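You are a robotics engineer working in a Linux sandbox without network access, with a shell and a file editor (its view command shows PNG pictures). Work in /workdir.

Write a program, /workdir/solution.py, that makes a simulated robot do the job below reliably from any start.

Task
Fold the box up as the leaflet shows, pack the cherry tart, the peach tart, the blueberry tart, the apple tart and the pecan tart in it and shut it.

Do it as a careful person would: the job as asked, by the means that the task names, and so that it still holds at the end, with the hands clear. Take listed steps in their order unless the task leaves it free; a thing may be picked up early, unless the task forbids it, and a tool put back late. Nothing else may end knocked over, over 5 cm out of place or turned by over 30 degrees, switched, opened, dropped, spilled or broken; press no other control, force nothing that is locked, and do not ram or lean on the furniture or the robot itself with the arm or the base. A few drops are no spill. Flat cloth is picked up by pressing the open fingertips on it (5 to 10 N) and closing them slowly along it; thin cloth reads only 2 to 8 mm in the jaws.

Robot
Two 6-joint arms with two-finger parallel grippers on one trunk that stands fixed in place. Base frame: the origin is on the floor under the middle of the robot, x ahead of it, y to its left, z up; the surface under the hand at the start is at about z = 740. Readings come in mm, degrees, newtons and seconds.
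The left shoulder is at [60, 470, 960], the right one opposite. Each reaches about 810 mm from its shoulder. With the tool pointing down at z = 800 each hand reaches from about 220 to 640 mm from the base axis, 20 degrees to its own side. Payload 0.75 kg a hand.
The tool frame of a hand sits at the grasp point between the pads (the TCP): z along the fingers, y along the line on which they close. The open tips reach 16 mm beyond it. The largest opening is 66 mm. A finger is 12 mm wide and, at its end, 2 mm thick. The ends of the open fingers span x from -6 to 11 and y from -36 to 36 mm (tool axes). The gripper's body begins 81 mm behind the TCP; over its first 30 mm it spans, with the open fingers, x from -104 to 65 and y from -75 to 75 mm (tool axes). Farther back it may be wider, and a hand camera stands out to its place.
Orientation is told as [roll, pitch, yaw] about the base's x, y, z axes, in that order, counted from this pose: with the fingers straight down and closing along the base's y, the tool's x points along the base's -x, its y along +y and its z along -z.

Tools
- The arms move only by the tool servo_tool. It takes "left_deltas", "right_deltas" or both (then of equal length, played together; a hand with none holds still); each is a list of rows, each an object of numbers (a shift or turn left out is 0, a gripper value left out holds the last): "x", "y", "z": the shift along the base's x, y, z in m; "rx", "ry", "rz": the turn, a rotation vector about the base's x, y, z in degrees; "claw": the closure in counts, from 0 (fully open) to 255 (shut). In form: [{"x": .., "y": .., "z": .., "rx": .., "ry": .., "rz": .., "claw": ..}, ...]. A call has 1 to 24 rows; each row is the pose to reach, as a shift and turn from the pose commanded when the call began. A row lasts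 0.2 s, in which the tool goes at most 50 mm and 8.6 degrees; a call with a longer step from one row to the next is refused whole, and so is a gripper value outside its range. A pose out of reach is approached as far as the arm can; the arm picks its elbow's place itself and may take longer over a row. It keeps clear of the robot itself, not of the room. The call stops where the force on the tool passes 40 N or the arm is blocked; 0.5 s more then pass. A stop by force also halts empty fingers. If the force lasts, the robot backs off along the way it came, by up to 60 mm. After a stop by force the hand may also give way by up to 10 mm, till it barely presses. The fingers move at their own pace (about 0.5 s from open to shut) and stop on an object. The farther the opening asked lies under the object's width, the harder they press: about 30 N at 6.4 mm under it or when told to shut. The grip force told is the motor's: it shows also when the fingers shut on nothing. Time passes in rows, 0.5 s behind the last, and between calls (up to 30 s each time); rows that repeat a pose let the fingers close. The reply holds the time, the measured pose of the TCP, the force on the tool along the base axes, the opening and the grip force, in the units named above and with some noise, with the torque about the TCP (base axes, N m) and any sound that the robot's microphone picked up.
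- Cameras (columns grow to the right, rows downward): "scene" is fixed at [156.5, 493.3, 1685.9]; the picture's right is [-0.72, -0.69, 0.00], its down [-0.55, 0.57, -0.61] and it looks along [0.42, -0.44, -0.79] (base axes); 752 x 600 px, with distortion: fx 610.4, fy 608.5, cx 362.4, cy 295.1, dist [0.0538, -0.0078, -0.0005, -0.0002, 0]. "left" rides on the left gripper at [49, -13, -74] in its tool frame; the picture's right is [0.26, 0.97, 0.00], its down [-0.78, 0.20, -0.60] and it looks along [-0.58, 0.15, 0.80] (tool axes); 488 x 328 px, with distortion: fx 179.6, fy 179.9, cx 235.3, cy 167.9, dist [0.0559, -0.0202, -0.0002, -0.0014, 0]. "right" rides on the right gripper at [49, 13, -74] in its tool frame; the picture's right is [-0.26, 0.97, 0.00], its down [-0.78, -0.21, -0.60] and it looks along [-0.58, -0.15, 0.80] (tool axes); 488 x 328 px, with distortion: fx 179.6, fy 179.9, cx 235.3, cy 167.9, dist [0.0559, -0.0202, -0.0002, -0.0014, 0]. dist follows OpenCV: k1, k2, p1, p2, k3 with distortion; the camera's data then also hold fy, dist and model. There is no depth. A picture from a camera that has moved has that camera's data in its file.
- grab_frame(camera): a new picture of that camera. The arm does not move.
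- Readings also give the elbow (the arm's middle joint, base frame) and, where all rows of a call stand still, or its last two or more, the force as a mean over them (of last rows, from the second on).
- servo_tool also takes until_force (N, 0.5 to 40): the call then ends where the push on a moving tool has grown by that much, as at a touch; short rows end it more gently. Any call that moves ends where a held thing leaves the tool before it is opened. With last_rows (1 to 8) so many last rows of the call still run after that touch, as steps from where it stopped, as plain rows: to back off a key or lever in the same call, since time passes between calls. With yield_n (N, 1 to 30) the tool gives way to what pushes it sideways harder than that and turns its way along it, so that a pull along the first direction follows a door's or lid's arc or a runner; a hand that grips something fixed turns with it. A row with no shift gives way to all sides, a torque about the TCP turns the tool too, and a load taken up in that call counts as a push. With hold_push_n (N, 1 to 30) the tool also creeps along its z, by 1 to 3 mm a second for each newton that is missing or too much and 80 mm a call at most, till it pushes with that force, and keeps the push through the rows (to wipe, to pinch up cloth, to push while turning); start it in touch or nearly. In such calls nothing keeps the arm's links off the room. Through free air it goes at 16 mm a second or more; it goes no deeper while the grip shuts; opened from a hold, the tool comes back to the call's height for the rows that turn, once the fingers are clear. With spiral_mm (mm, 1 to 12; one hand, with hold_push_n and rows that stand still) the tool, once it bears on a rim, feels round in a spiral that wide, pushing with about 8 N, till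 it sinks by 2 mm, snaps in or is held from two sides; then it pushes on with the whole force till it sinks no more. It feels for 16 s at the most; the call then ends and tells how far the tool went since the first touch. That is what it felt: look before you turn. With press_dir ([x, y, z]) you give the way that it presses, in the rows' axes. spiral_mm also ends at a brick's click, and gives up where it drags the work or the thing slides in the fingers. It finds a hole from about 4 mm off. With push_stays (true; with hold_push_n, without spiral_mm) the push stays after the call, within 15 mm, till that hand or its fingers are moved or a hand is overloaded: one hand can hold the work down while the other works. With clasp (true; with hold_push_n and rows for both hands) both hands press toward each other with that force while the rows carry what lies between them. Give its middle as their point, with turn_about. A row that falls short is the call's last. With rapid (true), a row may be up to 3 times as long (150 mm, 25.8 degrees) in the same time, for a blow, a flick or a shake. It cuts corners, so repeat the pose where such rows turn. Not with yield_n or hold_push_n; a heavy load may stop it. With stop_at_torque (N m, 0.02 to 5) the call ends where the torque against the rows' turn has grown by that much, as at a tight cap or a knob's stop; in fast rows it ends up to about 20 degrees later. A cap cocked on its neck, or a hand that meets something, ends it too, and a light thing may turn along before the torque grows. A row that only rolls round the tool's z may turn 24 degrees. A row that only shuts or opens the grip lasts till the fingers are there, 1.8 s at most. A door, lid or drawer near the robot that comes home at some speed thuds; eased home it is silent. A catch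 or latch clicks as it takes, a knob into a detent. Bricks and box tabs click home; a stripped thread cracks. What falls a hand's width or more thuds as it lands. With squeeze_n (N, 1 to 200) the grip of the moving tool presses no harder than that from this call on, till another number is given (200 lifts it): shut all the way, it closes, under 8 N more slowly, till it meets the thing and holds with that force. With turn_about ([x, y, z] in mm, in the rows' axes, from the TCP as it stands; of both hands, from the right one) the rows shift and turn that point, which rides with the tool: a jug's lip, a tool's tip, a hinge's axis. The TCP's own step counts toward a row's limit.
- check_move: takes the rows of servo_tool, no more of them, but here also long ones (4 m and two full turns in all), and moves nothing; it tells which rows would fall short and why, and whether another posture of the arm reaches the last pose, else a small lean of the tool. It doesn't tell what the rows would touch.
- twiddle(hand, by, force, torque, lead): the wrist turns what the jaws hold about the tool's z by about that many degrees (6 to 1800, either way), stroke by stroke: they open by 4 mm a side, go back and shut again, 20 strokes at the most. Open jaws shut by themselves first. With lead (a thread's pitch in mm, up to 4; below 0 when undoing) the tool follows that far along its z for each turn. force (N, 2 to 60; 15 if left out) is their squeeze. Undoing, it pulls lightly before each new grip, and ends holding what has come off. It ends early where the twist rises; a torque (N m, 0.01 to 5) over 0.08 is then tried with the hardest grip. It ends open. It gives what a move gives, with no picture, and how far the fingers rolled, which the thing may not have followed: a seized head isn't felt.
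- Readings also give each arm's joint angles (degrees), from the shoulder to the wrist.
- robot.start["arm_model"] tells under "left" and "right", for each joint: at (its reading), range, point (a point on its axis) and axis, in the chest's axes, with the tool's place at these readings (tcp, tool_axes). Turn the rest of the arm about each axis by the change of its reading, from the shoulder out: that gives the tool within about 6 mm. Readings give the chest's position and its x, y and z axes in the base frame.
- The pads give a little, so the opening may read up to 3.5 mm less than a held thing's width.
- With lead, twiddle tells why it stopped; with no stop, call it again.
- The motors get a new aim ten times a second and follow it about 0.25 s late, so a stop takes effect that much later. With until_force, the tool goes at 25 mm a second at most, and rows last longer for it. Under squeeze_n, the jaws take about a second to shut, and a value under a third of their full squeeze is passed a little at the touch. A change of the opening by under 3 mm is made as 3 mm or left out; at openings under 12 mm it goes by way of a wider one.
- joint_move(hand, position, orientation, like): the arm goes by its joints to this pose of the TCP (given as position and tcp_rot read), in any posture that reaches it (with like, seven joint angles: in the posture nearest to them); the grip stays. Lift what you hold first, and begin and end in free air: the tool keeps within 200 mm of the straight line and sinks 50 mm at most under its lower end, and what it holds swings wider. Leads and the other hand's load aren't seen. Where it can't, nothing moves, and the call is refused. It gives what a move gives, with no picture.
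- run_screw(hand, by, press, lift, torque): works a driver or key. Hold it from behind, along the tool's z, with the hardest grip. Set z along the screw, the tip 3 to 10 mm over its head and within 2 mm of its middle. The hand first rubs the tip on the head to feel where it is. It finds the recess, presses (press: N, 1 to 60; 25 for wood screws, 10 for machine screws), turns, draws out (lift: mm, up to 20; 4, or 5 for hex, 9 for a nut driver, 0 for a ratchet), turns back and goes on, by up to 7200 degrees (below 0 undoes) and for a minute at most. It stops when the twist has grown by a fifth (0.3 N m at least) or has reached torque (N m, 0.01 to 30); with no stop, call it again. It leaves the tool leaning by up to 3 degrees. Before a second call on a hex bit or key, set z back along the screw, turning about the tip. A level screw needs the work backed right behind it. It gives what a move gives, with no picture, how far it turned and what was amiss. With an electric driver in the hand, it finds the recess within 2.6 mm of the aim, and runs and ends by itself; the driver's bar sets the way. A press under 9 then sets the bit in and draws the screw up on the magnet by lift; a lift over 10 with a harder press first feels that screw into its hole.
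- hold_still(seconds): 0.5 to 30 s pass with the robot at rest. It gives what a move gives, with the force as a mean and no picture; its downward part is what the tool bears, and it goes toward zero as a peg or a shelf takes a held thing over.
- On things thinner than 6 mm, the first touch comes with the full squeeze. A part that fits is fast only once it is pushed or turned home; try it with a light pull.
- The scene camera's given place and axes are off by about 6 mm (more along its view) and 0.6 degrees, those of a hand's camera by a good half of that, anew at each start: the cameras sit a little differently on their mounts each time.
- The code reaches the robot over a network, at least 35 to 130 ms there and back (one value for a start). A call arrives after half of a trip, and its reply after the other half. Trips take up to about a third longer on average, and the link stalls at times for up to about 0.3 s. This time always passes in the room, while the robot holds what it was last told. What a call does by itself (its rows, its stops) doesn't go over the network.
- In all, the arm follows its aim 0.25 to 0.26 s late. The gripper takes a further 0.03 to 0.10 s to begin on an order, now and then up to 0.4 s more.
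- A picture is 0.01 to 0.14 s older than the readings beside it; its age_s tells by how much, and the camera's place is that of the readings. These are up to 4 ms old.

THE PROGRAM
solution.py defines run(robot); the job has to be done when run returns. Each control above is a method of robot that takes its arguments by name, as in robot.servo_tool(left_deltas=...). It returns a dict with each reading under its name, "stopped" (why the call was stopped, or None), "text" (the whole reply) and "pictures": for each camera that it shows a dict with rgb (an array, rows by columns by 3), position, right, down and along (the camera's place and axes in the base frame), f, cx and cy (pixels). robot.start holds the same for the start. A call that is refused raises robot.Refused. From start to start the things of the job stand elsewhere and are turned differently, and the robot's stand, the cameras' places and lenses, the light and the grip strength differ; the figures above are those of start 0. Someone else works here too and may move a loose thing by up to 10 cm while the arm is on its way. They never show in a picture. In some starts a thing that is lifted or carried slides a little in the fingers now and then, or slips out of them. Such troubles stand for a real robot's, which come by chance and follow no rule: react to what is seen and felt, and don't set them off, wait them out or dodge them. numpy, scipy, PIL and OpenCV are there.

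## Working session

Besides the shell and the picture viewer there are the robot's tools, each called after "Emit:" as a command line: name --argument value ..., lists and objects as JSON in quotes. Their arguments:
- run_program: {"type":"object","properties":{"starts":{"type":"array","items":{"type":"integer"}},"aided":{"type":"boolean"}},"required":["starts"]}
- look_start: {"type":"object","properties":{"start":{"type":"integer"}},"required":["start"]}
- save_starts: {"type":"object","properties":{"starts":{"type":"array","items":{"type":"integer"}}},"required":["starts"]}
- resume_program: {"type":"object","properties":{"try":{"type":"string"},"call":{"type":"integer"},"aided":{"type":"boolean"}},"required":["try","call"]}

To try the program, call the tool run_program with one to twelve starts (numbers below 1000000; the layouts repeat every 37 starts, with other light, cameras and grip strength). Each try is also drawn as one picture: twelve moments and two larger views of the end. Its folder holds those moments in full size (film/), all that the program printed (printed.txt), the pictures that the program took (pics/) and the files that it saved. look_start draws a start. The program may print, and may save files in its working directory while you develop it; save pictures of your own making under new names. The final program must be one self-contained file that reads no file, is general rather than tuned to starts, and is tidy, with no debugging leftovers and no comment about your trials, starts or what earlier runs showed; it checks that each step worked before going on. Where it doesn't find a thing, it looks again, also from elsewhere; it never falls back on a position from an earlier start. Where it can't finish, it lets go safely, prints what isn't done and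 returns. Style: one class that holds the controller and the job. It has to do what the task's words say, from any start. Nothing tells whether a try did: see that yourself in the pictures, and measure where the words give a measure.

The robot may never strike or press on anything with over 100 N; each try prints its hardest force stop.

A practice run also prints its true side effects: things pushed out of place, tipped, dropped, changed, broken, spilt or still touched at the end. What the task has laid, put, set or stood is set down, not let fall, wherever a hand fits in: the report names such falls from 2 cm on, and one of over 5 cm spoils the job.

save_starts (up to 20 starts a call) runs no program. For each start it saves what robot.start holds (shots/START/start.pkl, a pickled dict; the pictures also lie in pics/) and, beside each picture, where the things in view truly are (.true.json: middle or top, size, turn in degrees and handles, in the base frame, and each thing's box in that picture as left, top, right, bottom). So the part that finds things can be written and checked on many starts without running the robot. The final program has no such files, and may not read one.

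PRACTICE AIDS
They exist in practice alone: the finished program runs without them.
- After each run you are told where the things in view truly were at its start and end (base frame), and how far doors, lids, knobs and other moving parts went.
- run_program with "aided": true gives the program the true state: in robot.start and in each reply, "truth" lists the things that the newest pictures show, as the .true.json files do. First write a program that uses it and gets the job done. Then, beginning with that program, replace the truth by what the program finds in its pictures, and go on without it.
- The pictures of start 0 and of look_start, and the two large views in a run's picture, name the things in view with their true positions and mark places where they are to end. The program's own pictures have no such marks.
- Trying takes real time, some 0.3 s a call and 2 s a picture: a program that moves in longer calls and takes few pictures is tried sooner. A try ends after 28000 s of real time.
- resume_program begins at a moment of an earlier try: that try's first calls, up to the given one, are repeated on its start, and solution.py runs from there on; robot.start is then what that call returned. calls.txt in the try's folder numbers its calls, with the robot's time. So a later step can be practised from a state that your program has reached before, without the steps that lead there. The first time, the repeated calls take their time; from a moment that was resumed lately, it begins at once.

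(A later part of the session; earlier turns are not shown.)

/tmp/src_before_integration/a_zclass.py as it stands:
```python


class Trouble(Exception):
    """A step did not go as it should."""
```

```bash
cd /workdir && ls && ls src tools dev && wc -l src/*.py
```

```text
dev
old
pics
runs
shots
solution.py
src
start0
tools
v
dev:
e1.py
e2.py
e3.py
e4.py
e5.py
e6.py
e7.py
e8.py
f1.py
f2.py
f3.py
f4.py
f5.py
f6.py
f_steps_old.py
kin.py
last.py
lib0.py
lib1.py
state.py
steps.py
steps_old.py
vis.py
x1.py

src:
a_head.py
a_vision.py
a_wtarts.py
a_zclass.py
b_motion.py
d_look.py
f_steps.py
g_pack.py
h_shut.py
j_job.py
z_dev.py

tools:
all.sh
cam.py
dr.sh
dry.py
er.py
ev.py
final.sh
gb.py
idfit.py
idfit2.py
idfit3.py
lay.py
lg.py
mk.sh
mont.py
o.sh
pv.py
rs.py
scan.py
sub.py
top.py
tx.py
vl.py
  186 src/a_head.py
  330 src/a_vision.py
   79 src/a_wtarts.py
   22 src/a_zclass.py
  238 src/b_motion.py
   85 src/d_look.py
  428 src/f_steps.py
   88 src/g_pack.py
   64 src/h_shut.py
   61 src/j_job.py
   87 src/z_dev.py
 1668 total
```

```bash
cd /workdir && cat src/g_pack.py src/h_shut.py src/j_job.py
```

```text
    # ---- Packing ----

    def crossing(self, hand):
        """The height at which a hand goes to and from the box."""
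        return self.headroom() + 15 if hand == self.back else 90

    def holds_tart(self, hand):
        return self.arms[hand].opening == 0 and 30 < self.state[hand + '_opening'] < 56

    def count_in(self, hand, name):
        """Take a tart for packed if a hand sees one more in the box than there was."""
        sightings = sight_tarts(self.shoot(hand), self.belief(), vec(*self.box[:2], IN_BOX), 70)
        for middle in name_tarts(sightings, FILLINGS).values():
            place = self.to_box(middle)[:2]
            if np.abs(place).max() < 75 and all(np.linalg.norm(place - other) > 30 for other in self.packed.values()):
                self.packed[name] = place
                return True
        return False

    def hover(self, hand, middle, above, tilt, height=0.0):
        """Bring the open fingers over a tart and take a picture."""
        way = (middle, vec(*middle[:2], TABLE + max(self.crossing(hand), 140)))
        point = self.to_box(middle) + above * Z
        R = self.axes.T @ easy_axes(hand, way, range(tilt, 42, 3))
        self.travel(hand, point, R, HELD, WIDE, max(height, point[2]))
        return self.shoot(hand)

    def pick(self, hand, name, tilt):
        """Find a tart from above, take it gently by its rim and lift it."""
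        middle = self.tarts.pop(name)
        shot = self.hover(hand, middle, 120, tilt, self.crossing(hand))
        places = [place for _, _, place in sight_tarts(shot, self.belief(), middle, 120)
                  if np.abs(self.to_box(place)[:2]).max() > 95
                  and all(np.linalg.norm(place - other) > 25 for other in self.tarts.values())]
        self.expect(places, 'it is not where it was')
        middle = min(places, key=lambda place: np.linalg.norm(place - middle))
        shot = self.hover(hand, middle, 45, tilt)
        ray = camera_pose(shot, self.belief())[0] - middle
        for height in (ON_BOARD, ON_TABLE):
            guess = middle + ray * (height - middle[2]) / ray[2]
            share, middle, by_size = measure_tart(shot, self.belief(), name, guess)
            if by_size[2] > height - 5:
                break
        self.expect(share > 0.5, 'it is not where it was')
        point = self.to_box(middle)
        self.move(hand, [point + 15 * Z, point], tip=HELD, step=10)
        self.move(hand, point, tip=HELD, opening=0, least=8, squeeze_n=3.5)
        self.move(hand, point + 40 * Z, tip=HELD, step=12)
        self.expect(self.holds_tart(hand), 'it is not in the fingers')

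    def put(self, hand, slot):
        """Carry the tart in the fingers level to the box, and set it down on its floor."""
        point, tilt = vec(*slot, IN_BOX - TABLE + 1.5), np.degrees(np.arccos(-self.arms[hand].goal[1][2, 2]))
        R = self.lengthwise(hand, tilt, upright=False)
        self.travel(hand, (*slot, 90), R, HELD, height=self.crossing(hand))
        self.glance(hand)
        self.expect(self.holds_tart(hand), 'it has slipped from the fingers')
        self.attempt(hand, [(*slot, 80), point + 15 * Z, point], R, HELD, step=10)
        self.release(hand, 58)
        self.move(hand, (*slot, 90), tip=HELD, step=15)

    def free_slot(self, hand):
        """A place in the box with room for a tart: the middle, or else one at the hand's own end."""
        def merit(slot):
            room = min([52, *(np.linalg.norm(slot - other) for other in self.packed.values())])
            return room, not np.any(slot), slot[1] * self.end_of(hand)

        return max(SLOTS, key=merit)

    def pack(self, name):
        self.shift(405, self.lane, 0)
        if name not in self.tarts:
            self.make_way(self.front)
            self.inspect(self.front)
            if self.count_in(self.front, name):
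                return
            self.spot_tarts([shot for view in TART_VIEWS for shot in self.view(*view)] + [self.shoot('scene')])
        self.expect(name in self.tarts, 'it cannot be found')
        hand = HANDS[int(self.tarts[name][1] < 0)]
        slot = self.free_slot(hand)
        way = self.to_base([(*slot, 10), (*slot, self.crossing(hand))])
        tilt = max(range(12, 40, 3),
                   key=lambda tilt: min(ease(hand, way, self.axes @ self.lengthwise(hand, tilt, upright=False)), 4))
        self.make_way(hand)
        self.pick(hand, name, tilt)
        self.put(hand, slot)
        self.expect(self.count_in(hand, name), 'it is not seen in the box')

    # ---- Shutting ----

    def swing_lid(self):
        """Push the lid most of the way over, while the other hand keeps the box from sliding."""
        front, back = self.front, self.back
        rest = vec(self.angles['back'] - 10, self.angles['lid'])

        def behind(wall, lid, y=250.0):
            return on_panel('lid', {'back': wall, 'lid': lid}, 0, y, -1)

        self.let_up(front)
        self.travel(front, (0, -112, 30), self.lengthwise(front, 56), opening=0, height=110)
        self.move(front, (0, -100, 30), step=6)
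        self.travel(back, behind(*rest, 360), self.lengthwise(back, 72), opening=0, height=220)
        self.move(back, [behind(*a) for a in np.linspace((*rest, 295), (82, max(6, rest[1]), 250), 7)], step=15)
        self.move(back, [behind(86, a) for a in np.linspace(max(6, rest[1]) + 8, 66, 8)],
                  np.array([self.lengthwise(back, t) for t in np.linspace(70, 50, 8)]), step=10)
        self.angles.update(back=86, lid=68)

    def tuck_flap(self):
        """Take the lid's corner between the fingers, push the flap in, lower the lid and press it home."""
        front, back = self.front, self.back
        high = (3, -SIDE[front], 16)

        def corner(*stages, above=0.0, **how):
            points, turns, gapes = [], [], []
            for lid, flap in stages:
                angles = {'back': 88, 'lid': lid, 'flap': flap}
                top = on_panel('lid', angles, 0, 303, 0)
                span = top - on_panel('flap', angles, 0, 356, 0)
                points.append(top + above * Z)
                turns.append(self.lengthwise(front, heading(span[1:])))
                gapes.append(np.linalg.norm(span))
            return self.rows(front, points, np.array(turns), high, gapes, **how)

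        self.move(front, [(0, -165, 60), (0, -165, 160)], step=25)
        flap = self.angles['flap']
        self.play({front: corner((66, flap), above=30, step=25)})
        self.glance(front, 'lid')
        self.play({front: corner((66, flap), (72, flap), step=5)})
        self.move(back, self.aimed(back) + vec(0, 15, 25), step=10)
        self.move(back, [(0, 120, 100), (0, 120, 40)], self.lengthwise(back, 40), step=25)
        stand = vec(0, 100, 40)
        self.move(back, stand, step=5)
        rows = corner((72, 70), (72, 88), (73, 108), force=(0, 1.7, 0), step=7)
        self.play({front: rows, back: self.rows(back, stand, force=(0, -1.7, 0), least=len(rows))})
        self.play({front: corner((77, 106), (85, 102), step=3)})
        top = self.aimed(front, high)
        rows = self.rows(front, [top, top], np.array([self.lengthwise(front, t) for t in (33, 12)]), high, (34, 60),
                         force=(0, 0, 0), step=4)
        self.play({front: rows, back: self.rows(back, stand + 3 * Y, force=(0, 0, 0), least=len(rows))})
        self.move(front, (0, -61.5, 51), tip=high, step=3, least=8)
        self.wait(6)
        self.move(back, self.aimed(back) + vec(0, 25, 25), force=(0, 0, 0), step=8)
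        self.stand_back(back)
        self.angles.update(back=89, lid=91, flap=89)
        self.inspect(front, 'back', 'lid')

    def shut(self):
        self.shift(405, self.lane, 0)
        self.swing_lid()
        self.tuck_flap()
        self.expect(self.angles['back'] + self.angles['lid'] > 175, 'the lid does not stay shut')

    # ---- The job ----

    def stages(self):
        """What is to be done, in its order: its name, the step, and the panels that the step may leave anywhere."""
        yield 'find the blank', self.survey, None
        self.choose_lane(-235, 369, 50)
        ways = (-self.near, self.near)
        for k in ways:
            yield 'raise a side', partial(self.fold_side, k), (('side', k), ('front ear', k), ('back ear', k))
        for hand, ear in ((self.front, 'front ear'), (self.back, 'back ear')):
            for k in ways:
                yield 'turn an ear in', partial(self.fold_ear, hand, k), (('side', k), (ear, k))
        yield 'lock the front wall', self.fold_front, ('front', 'inner')
        for k in ways[::-1]:
            yield 'fold a wing of the lid', partial(self.fold_wing, k), ('back', 'lid', ('wing', k))
        yield "fold the lid's flap", self.fold_flap, ('back', 'lid', 'flap')
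        self.choose_lane(-130, 315, 20)
        for name in FILLINGS:
            yield f'pack the {name} tart', partial(self.pack, name), ('back', 'lid')
        yield 'shut the box', self.shut, ('back', 'lid', 'flap')

    def let_go(self):
        """Set down what a hand carries, open both, draw them back along their fingers and lift them clear."""
        for hand in HANDS:
            if self.holds_tart(hand):
                self.attempt(hand, (*self.aimed(hand)[:2], 8), step=5, until_force=8)
            self.release(hand, min(self.state[hand + '_opening'] + 20, WIDE))
            here, along = self.aimed(hand), self.pose(hand)[1][:, 2] @ self.axes
            if here[2] < self.headroom():
                back = here - 40 * along * (1, 1, along[2] < 0)
                self.attempt(hand, [back, (*back[:2], max(back[2], self.headroom()))], step=15)

    def withdraw(self):
        self.let_go()
        for hand, side in SIDE.items():
            self.travel(hand, self.to_box(vec(380, 330 * side, TABLE + 250)), self.axes.T @ facing(0, 0, 0), height=250)

    def achieve(self, name, step, panels):
        """Do a step; where it fails, let go, see how things stand and try again."""
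        for attempt in range(4):
            try:
                if attempt:
                    self.let_go()
                if attempt and panels is not None:
                    self.inspect(self.back if 'lid' in panels else self.front, *panels)
                step()
                return True
            except (RuntimeError, self.robot.Refused) as trouble:
                print(f'Trying to {name}: {trouble}.')
        return False

    def run(self):
        for hand in HANDS:
            self.take_over(hand)
        stages = self.stages()
        for name, step, panels in stages:
            if not self.achieve(name, step, panels):
                print('Not done:', ', '.join(dict.fromkeys([name, *(stage[0] for stage in stages)])))
                break
        self.achieve('withdraw', self.withdraw, None)
```

```bash
cd /workdir && cat src/a_head.py src/a_zclass.py src/b_motion.py
```

```text
"""Fold a mailer box, pack five tarts in it and shut it, with two soft arms.

Lengths are in mm, angles in degrees and forces in N.  The box frame has its origin on the
table under the middle of the box's floor, y toward the lid and z up.
"""
import re
from contextlib import suppress
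from functools import partial
from itertools import product
from types import SimpleNamespace

import cv2
import numpy as np
from scipy.spatial.transform import Rotation


def vec(*values):
    return np.array(values, float)


def unit(v):
    return np.asarray(v, float) / np.linalg.norm(v)


def sin(angle):
    return np.sin(np.radians(angle))


def cos(angle):
    return np.cos(np.radians(angle))


def heading(v):
    return np.degrees(np.arctan2(v[1], v[0]))


def wrap(angle):
    return (angle + 180) % 360 - 180


def turn(rotvec):
    return Rotation.from_rotvec(np.asarray(rotvec, float), degrees=True).as_matrix()


def rotvec(R):
    return Rotation.from_matrix(R).as_rotvec(degrees=True)


def about_y(a):
    return np.array([[cos(a), 0, sin(a)], [0, 1, 0], [-sin(a), 0, cos(a)]])


def about_z(a):
    return np.array([[cos(a), -sin(a), 0], [sin(a), cos(a), 0], [0, 0, 1]])


def facing(azimuth, tilt, roll):
    """Tool axes for fingers that point toward an azimuth, tilted from straight down.

    With roll 0 the jaws close level and the camera is underneath; with roll 90 or -90 the
    finger on that side of the tool's y is the lower one."""
    return about_z(azimuth) @ about_y(-tilt) @ DOWN @ about_z(-roll)


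X, Y, Z = np.eye(3)
DOWN = np.diag([-1.0, 1.0, -1.0])
TABLE = 740.0

# The arms: waist, shoulder, elbow, forearm roll, wrist pitch, wrist roll.
HANDS = ('left', 'right')
SIDE = {'left': 1.0, 'right': -1.0}
JOINT_MIN = vec(-175, -104, 2, -175, -105, -175)
JOINT_MAX = vec(175, 70, 178, 175, 126, 175)
STIFFNESS = vec(0.75, 4.6, 3.96, 1.36, 0.65, 0.18)  # N m per degree
UPPER_ARM, FOREARM, WRIST = vec(59.55, 0, 300), 300.0, 199.75
WIDE = 66.0
TIP = (3, 0, 16)  # a point of the fingers: tool x, finger (-1, 1, or 0 for between them), tool z
GRASP = (3, 0, 0)
HULL = vec((3, -35, 16), (3, 35, 16), (0, -75, -81), (0, 75, -81), (-104, 0, -81), (65, 0, -81))  # of a hand


def chain(hand, q):
    """The TCP's pose, and a point and the axis of each joint."""
    s = SIDE[hand]
    shoulder = vec(60, 470 * s, 960)
    waist = about_z(-s * q[0])
    upper = waist @ about_y(q[1])
    elbow = shoulder + upper @ UPPER_ARM
    fore = upper @ about_y(q[2])
    wrist = elbow + FOREARM * fore[:, 2]
    rolled = fore @ about_z(-s * q[3])
    R = rolled @ about_y(q[4]) @ about_z(-s * q[5])
    points = np.array([shoulder, shoulder, elbow, wrist, wrist, wrist])
    axes = np.array([-s * Z, waist[:, 1], waist[:, 1], -s * fore[:, 2], rolled[:, 1], -s * R[:, 2]])
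    return wrist + WRIST * R[:, 2], R, points, axes


def forward(hand, q):
    return chain(hand, q)[:2]


def inverse(hand, p, R, near=None):
    """Joint angles for a TCP pose, with the wrist as near as may be to a given posture."""
    s = SIDE[hand]
    w = p - WRIST * R[:, 2] - vec(60, 470 * s, 960)
    upper, kink = np.linalg.norm(UPPER_ARM), heading(UPPER_ARM[::-2])
    bend = np.degrees(np.arccos(np.clip((w @ w - upper ** 2 - FOREARM ** 2) / (2 * upper * FOREARM), -1, 1)))
    lean = heading((w[2], np.hypot(w[0], w[1]))) - heading((upper + FOREARM * cos(bend), FOREARM * sin(bend)))
    M = (about_z(heading(w)) @ about_y(lean + bend)).T @ R
    pitch = np.degrees(np.arccos(np.clip(M[2, 2], -1, 1)))
    postures = [vec(-s * heading(w), lean - kink, bend + kink, -s * heading(k * M[:2, 2]), k * pitch,
                    -s * heading((-k * M[2, 0], k * M[2, 1]))) for k in (1, -1)]
    if near is None:
        return postures[0]
    return min((near + wrap(q - near) for q in postures), key=lambda q: np.abs(q - near).sum())


def slack(hand, q):
    """How far each joint sags under gravity, and how far its friction holds it back."""
    p, R, points, axes = chain(hand, q)

    def lever(joint, point):
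        return np.cross(point - points[joint], -Z) @ axes[joint] / 1000

    bracket = points[3] - 100 * R[:, 0]
    load = 2.41 * lever(1, points[2]) + 1.18 * lever(1, points[3]) + 0.53 * lever(1, p)
    sag = vec(0, 0.15 + load, 0.3, 2.9 * lever(3, p) + 1.8 * lever(3, bracket),
              1.15 * lever(4, p) + 0.78 * lever(4, bracket), 0)
    return sag, vec(0.18, 0.58 + 0.5 * abs(load), 0.45, 0.2, 0.25, 0.25)


def ease(hand, points, R):
    """By how many degrees fingertips at some places leave the joints within range, and elbow and wrist bent."""
    q = np.array([inverse(hand, point - R @ TIP, R) for point in points])
    return min((q - JOINT_MIN).min(), (JOINT_MAX - q).min(), q[:, 4].min() / 2 - 4, q[:, 2].min() / 2 - 12)


def easy_axes(hand, points, tilts):
    """Axes for level jaws, with the first of some tilts that gets a hand to some places at ease."""
    outward = heading(np.mean(points, axis=0) - vec(60, 470 * SIDE[hand], 0))
    choices = [facing(outward - SIDE[hand] * inward, tilt, 0) for tilt in tilts for inward in (0, 30, 60, 90)]
    return max(choices, key=lambda R: min(ease(hand, points, R), 4))


# The blank: each panel's parent, the outward normal and the place of its crease, and its outline.
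CARD = 3.0


def mirrored(half):
    return half + [(-x, y) for x, y in half[::-1]]


PANELS = {
    'floor': (None, None, 0, mirrored([(91.5, -96.5), (91.5, 96.5)])),
    'front': ('floor', -Y, 96.5, mirrored([(92.9, -145.5), (92.9, -96.5)])),
    'top': ('front', -Y, 144.3, mirrored([(89.2, -151.3), (89.2, -144.3)])),
    'inner': ('top', -Y, 151.3, mirrored([(86, -196.8), (89.2, -151.3)])),
    'back': ('floor', Y, 96.5, mirrored([(92, 96.5), (92, 146)])),
    'lid': ('back', Y, 145, mirrored([(88, 145), (88, 328)])),
    'flap': ('lid', Y, 328, mirrored([(82.6, 328), (70.8, 368.5)])),
}
for sign in (-1, 1):
    for kind, parent, normal, crease, outline in (
            ('side', 'floor', sign * X, 91.5, [(91.5, -94.2), (139.8, -94.2), (139.8, 94.2), (91.5, 94.2)]),
            ('front ear', ('side', sign), -Y, 93.5,
             [(95.3, -152.2), (128.4, -152.2), (138, -133.2), (138, -93.5), (95.3, -93.5)]),
            ('back ear', ('side', sign), Y, 93.5,
             [(95, 93.5), (138, 93.5), (138, 129.9), (128.2, 149.6), (95, 149.6)]),
            ('wing', 'lid', sign * X, 86.5, [(86.5, 152), (99, 157.5), (110, 168), (120, 181), (127.5, 196),
                                             (127.5, 306.5), (86.5, 320.7)])):
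        PANELS[kind, sign] = (parent, normal, crease, [(sign * x, y) for x, y in outline[::sign]])


def folded(panel, angles):
    """Rotation and shift that take a panel from its place in the flat blank to its folded place."""
    parent, normal, crease, _ = PANELS[panel]
    if parent is None:
        return np.eye(3), np.zeros(3)
    R, shift = folded(parent, angles)
    fold, pivot = turn(np.cross(normal, Z) * angles.get(panel, 0)), normal * crease + Z * CARD / 2
    return R @ fold, shift + R @ (pivot - fold @ pivot)


def on_panel(panel, angles, x, y, z=CARD / 2):
    R, shift = folded(panel, angles)
    return R @ vec(x, y, z) + shift


# Views for a left hand, mirrored for the right: x and y looked at, azimuth, tilt, roll, distance.
TART_VIEWS = ((330, 450, 0, 5, 0, 320), (480, 450, 0, 12, 0, 320))
BOX_VIEWS = ((370, 170, 0, 5, 0, 320), (400, 120, -90, 35, 0, 170), (340, 150, -90, 50, 90, 150),
             (470, 160, -90, 10, 90, 100), (430, 170, -45, 20, -30, 130))
SLOTS = vec((0, 0), (-39, -50), (39, -50), (-39, 50), (39, 50))
HELD = (3, 0, 13)  # where a tart's middle is between the fingers


class BoxJob:
    """The controller and the job."""

    def __init__(self, robot):
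        self.robot = robot
        self.state = robot.start
        self.set_frame(0, 0, 0)
        self.angles = {panel: 0.0 for panel in PANELS}
        self.arms = {hand: SimpleNamespace(bias=np.zeros(6), opening=WIDE) for hand in HANDS}
        self.front, self.back, self.near, self.lane = 'left', 'right', 1, 0
        self.calibration, self.tarts, self.packed = self.given_mounts(), {}, {}
        self.clicked = False

    # ---- Where the arms are ----

    def joints(self, hand):
        """The joint angles as read, refined by the finer reading of the tool's pose."""
        near = np.delete(vec(*self.state[hand + '_joint angles']), 2)
        R = Rotation.from_euler('xyz', self.state[hand + '_tcp_rot'], degrees=True).as_matrix() @ DOWN
        return inverse(hand, vec(*self.state[hand + '_position']), R, near)

    def pose(self, hand):
        """The TCP's true pose in the base frame."""
        return forward(hand, self.joints(hand) + self.arms[hand].bias)

    def tool_point(self, tip, opening):
        return vec(tip[0], tip[1] * opening / 2, tip[2])

    def place(self, hand, tip=TIP):
        """Where a point of the fingers is, in the box frame."""
        p, R = self.pose(hand)
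        return self.to_box(p + R @ self.tool_point(tip, self.state[hand + '_opening']))

    def aimed(self, hand, tip=TIP):
        """Where a point of the fingers was last sent, in the box frame."""
        arm = self.arms[hand]
        return self.to_box(arm.goal[0] + arm.goal[1] @ self.tool_point(tip, arm.opening))

    def to_box(self, point):
        return (point - self.origin) @ self.axes

    def to_base(self, point):
        return self.origin + np.asarray(point, float) @ self.axes.T

    def set_frame(self, x, y, yaw):
        self.box, self.origin, self.axes = vec(x, y, yaw), vec(x, y, TABLE), about_z(yaw)

    # ---- Moving ----

    def take_over(self, hand):
        """Start afresh from where the arm stands, with a commanded pose that is known exactly."""
        arm = self.arms[hand]
        arm.q, arm.goal = self.joints(hand), self.pose(hand)
        arm.way, arm.force = np.zeros(6), np.zeros(3)
        arm.command = p, R = forward(hand, arm.q - slack(hand, arm.q)[0])
        with suppress(self.robot.Refused):
            self.note(self.robot.joint_move(
                hand=hand, position=p.tolist(), like=np.insert(arm.q, 2, 0).tolist(),
                orientation=Rotation.from_matrix(R @ DOWN).as_euler('xyz', degrees=True).tolist()))

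    def command(self, hand, row):
        """The pose to ask for so that the soft arm reaches a row's pose and pushes with its force."""
        arm = self.arms[hand]
        q = inverse(hand, row.p, row.R, arm.q + arm.bias) - arm.bias
        arm.way = arm.way + (np.sign(q - arm.q) - arm.way) * (1 - np.exp(-np.abs(q - arm.q) / 0.06))
        arm.q, arm.goal, arm.opening, arm.force = q, (row.p, row.R), row.opening, row.force
        sag, friction = slack(hand, q)
        p, R, points, axes = chain(hand, q)
        torque = np.sum(np.cross(p + R @ row.tip - points, row.force) * axes, axis=1) / 1000
        asked = q - sag + friction * arm.way + torque / STIFFNESS
        if np.any(asked < JOINT_MIN) or np.any(asked > JOINT_MAX):
            raise RuntimeError(f'the {hand} hand cannot reach its place')
        return asked

    def rows(self, hand, points, R=None, tip=TIP, opening=None, force=None, step=35.0, least=1):
        """Rows that lead a point of the fingers through places in the box frame.

        R and opening are one value, reached at the first place, or one for each place.  The
        force grows to its new value over the whole way."""
        arm = self.arms[hand]
        points = np.atleast_2d(np.asarray(points, float))
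        last = (self.aimed(hand, tip), self.axes.T @ arm.goal[1], arm.opening)
        turns = np.broadcast_to(last[1] if R is None else R, (len(points), 3, 3))
        openings = np.broadcast_to(last[2] if opening is None else opening, len(points))
        path = []
        for target in zip(points, turns, openings):
            shift, swing, gape = target[0] - last[0], rotvec(target[1] @ last[1].T), target[2] - last[2]
            count = int(np.ceil(max(np.linalg.norm(shift) / step, np.linalg.norm(swing) / min(7, step),
                                    abs(gape) / (8 if tip[1] else 22), 1)))
            path += [(last[0] + shift * t, turn(swing * t) @ last[1], last[2] + gape * t)
                     for t in np.arange(1, count + 1) / count]
            last = target
        path += [last] * (least - len(path))
        change = 0 if force is None else self.axes @ vec(*force) - arm.force
        rows = []
        for i, (point, axes, gape) in enumerate(path):
            axes, local = self.axes @ axes, self.tool_point(tip, gape)
            rows.append(SimpleNamespace(p=self.to_base(point) - axes @ local, R=axes, opening=float(gape),
                                        tip=local, force=arm.force + change * (i + 1) / len(path)))
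        return rows

    def play(self, rows, **options):
        """Play rows for one hand or both.  Tells whether they ran to their end."""
        count = max(map(len, rows.values()))
        rows = {hand: own + own[-1:] * (count - len(own)) for hand, own in rows.items()}
        pushes = {hand: arm.force for hand, arm in self.arms.items() if hand not in rows and np.any(arm.force)}
        reached, stop = self.send(rows, options)
        for hand, force in pushes.items() if stop else ():
            self.send({hand: self.rows(hand, self.aimed(hand), force=force @ self.axes, least=3)}, {})
        if 'left the tool' in stop:
            # Card that slides out of a pinch ends a call, but does no harm.
            first = min(reached + 1, count - 1)
            return count == 1 or self.play({hand: own[first:] for hand, own in rows.items()}, **options)
        return reached == count

    def steps(self, rows):
        """The poses to ask for, in steps that the robot accepts, each with the number of its row."""
        kept = {hand: dict(vars(self.arms[hand])) for hand in rows}
        last = {hand: inverse(hand, *self.arms[hand].command, self.arms[hand].q) for hand in rows}
        steps = []
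        try:
            for number, together in enumerate(zip(*rows.values())):
                asked = {hand: self.command(hand, row) for hand, row in zip(rows, together)}
                parts = 1
                for hand in rows:
                    (p0, R0), (p1, R1) = forward(hand, last[hand]), forward(hand, asked[hand])
                    parts = max(parts, np.linalg.norm(p1 - p0) / 47, np.linalg.norm(rotvec(R1 @ R0.T)) / 8.1,
                                np.abs(asked[hand] - last[hand]).max() / 8.1)
                for t in np.arange(1, np.ceil(parts) + 1) / np.ceil(parts):
                    steps.append((number, {hand: (*forward(hand, last[hand] + t * (asked[hand] - last[hand])),
                                                  self.arms[hand].opening) for hand in rows}))
                last = asked
        except RuntimeError:
            for hand in rows:
                vars(self.arms[hand]).update(kept[hand])
            raise
        return steps

    def send(self, rows, options):
        """Send rows to the robot.  Tells how many of them it got through, and why it stopped."""
        steps = self.steps(rows)
        size = int(np.ceil(len(steps) / np.ceil(len(steps) / 24)))
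        for first in range(0, len(steps), size):
            numbers, poses = zip(*steps[first:first + size])
            self.note(self.robot.servo_tool(**{hand + '_deltas': [self.delta(hand, *pose[hand]) for pose in poses]
                                               for hand in rows}, **options))
            for hand in rows:
                self.arms[hand].command = poses[-1][hand][:2]
            stop = self.state['stopped'] or ''
            short = [hand for hand in rows if hand + ' hand out of reach' in self.state['text']]
            for hand in HANDS if stop else short:
                self.take_over(hand)
            if stop or short:
                row = re.search(r'row (\d+)', stop)
                return numbers[min(int(row.group(1)), len(numbers)) - 1 if row else 0], stop
        return steps[-1][0] + 1, ''

    def delta(self, hand, p, R, opening):
        p0, R0 = self.arms[hand].command
        values = (*(p - p0) / 1000, *rotvec(R @ R0.T), np.clip(255 * (1 - opening / WIDE), 0, 255))
        return dict(zip(('x', 'y', 'z', 'rx', 'ry', 'rz', 'claw'), map(float, values)))

    def note(self, reply):
        self.state = reply
        self.clicked |= 'click' in reply['text']

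    def wait(self, seconds):
        self.note(self.robot.hold_still(seconds=seconds))

    def move(self, hand, *way, **how):
        if not self.attempt(hand, *way, **how):
            raise RuntimeError(f'the {hand} hand was stopped')

    def attempt(self, hand, points, R=None, tip=TIP, opening=None, force=None, step=35.0, least=1, **options):
        """Move where a stop does no harm."""
        return self.play({hand: self.rows(hand, points, R, tip, opening, force, step, least)}, **options)

    def stay(self, hand):
        """Take the place where the hand has got to for its aim."""
        arm = self.arms[hand]
        arm.q, arm.goal = self.joints(hand), self.pose(hand)

    def push(self, hand):
        """The force with which the hand reads to push, in the box frame."""
        return -vec(*self.state[hand + '_force']) @ self.axes

    def swing(self, hand, point, R, tip=TIP, opening=None):
        """Go through free air to a pose in the box frame by the joints, which suits large turns."""
        arm = self.arms[hand]
        end = self.rows(hand, point, R, tip, opening, (0, 0, 0))[-1]
        start, goal = arm.q + arm.bias, inverse(hand, end.p, end.R)
        count = int(np.ceil(max(np.max(np.abs(goal - start) / vec(4, 4, 4, 7, 7, 7)), 3)))
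        poses = [forward(hand, q) for q in np.linspace(start, goal, count + 1)]
        lows = np.array([(p + HULL @ axes.T)[:, 2].min() for p, axes in poses])
        dips = np.maximum(np.linspace(lows[0], lows[-1], count + 1) - lows, 0)
        rows = [SimpleNamespace(**{**vars(end), 'p': p + dip * Z, 'R': axes}) for (p, axes), dip in zip(poses, dips)]
        if not self.play({hand: rows[1:]}):
            raise RuntimeError(f'the {hand} hand was stopped')

    def travel(self, hand, point, R, tip=TIP, opening=None, height=90.0, step=35.0):
        """Rise, cross over at a safe height and come down to a place."""
        here = self.aimed(hand)
        if here[2] < height - 1:
            self.move(hand, vec(*here[:2], height), force=(0, 0, 0))
        self.swing(hand, vec(*point[:2], max(height, point[2])), R, tip, opening)
        if point[2] < height:
            self.move(hand, point, tip=tip, step=step)

    def approach(self, hand, point, R, tip=TIP, opening=None, height=90.0):
        """Come down to a place at the box, with a last look at the box from above that place."""
        above = vec(*point[:2], height)
        self.travel(hand, above, R, tip, opening, height)
        if height > 50 and not self.glance(hand):
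            self.inspect(hand)
            self.travel(hand, above, R, tip, opening, height)
        self.move(hand, [above, point], R, tip)

    def press(self, hand, x, y, R, force, looking=True):
        """Hold the card down with the shut fingers."""
        there = np.any(self.arms[hand].force) and np.linalg.norm(self.aimed(hand)[:2] - (x, y)) < 80
        self.let_up(hand)
        go = self.approach if looking and not there else self.travel
        go(hand, (x, y, 14), R, opening=0, height=14 if there else 90)
        self.move(hand, (x, y, CARD + 1), step=4)
        self.move(hand, (x, y, CARD + 1), force=(0, 0, -force), least=4)

    def let_up(self, hand):
        """Take the push off a hand and lift it clear of the card."""
        if np.any(self.arms[hand].force):
            here = self.place(hand)
            self.move(hand, here + Z, force=(0, 0, 0), least=3)
            self.move(hand, here + 14 * Z, step=7)

    def release(self, hand, opening):
        """Open the fingers in one step, and only then lift the limit on their squeeze."""
        self.arms[hand].opening = opening
        self.attempt(hand, self.place(hand), force=(0, 0, 0), least=4)
        self.attempt(hand, self.aimed(hand), squeeze_n=200)

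    def touch_down(self, hand, tip):
        """Lower a fingertip in small steps until it lags behind, and tell its height there."""
        start, lags, pushes = self.aimed(hand, tip), [], []
        for depth in np.arange(0, 8, 0.7):
            self.move(hand, start - depth * Z, tip=tip)
            lags.append(self.place(hand, tip)[2] - self.aimed(hand, tip)[2])
            pushes.append(-self.push(hand)[2])
            if lags[-1] > min(lags) + 1.7 or (pushes[-1] > min(pushes) + 4.5 and lags[-1] > min(lags) + 0.6):
                break
        self.stay(hand)
        return self.place(hand, tip)[2]
```

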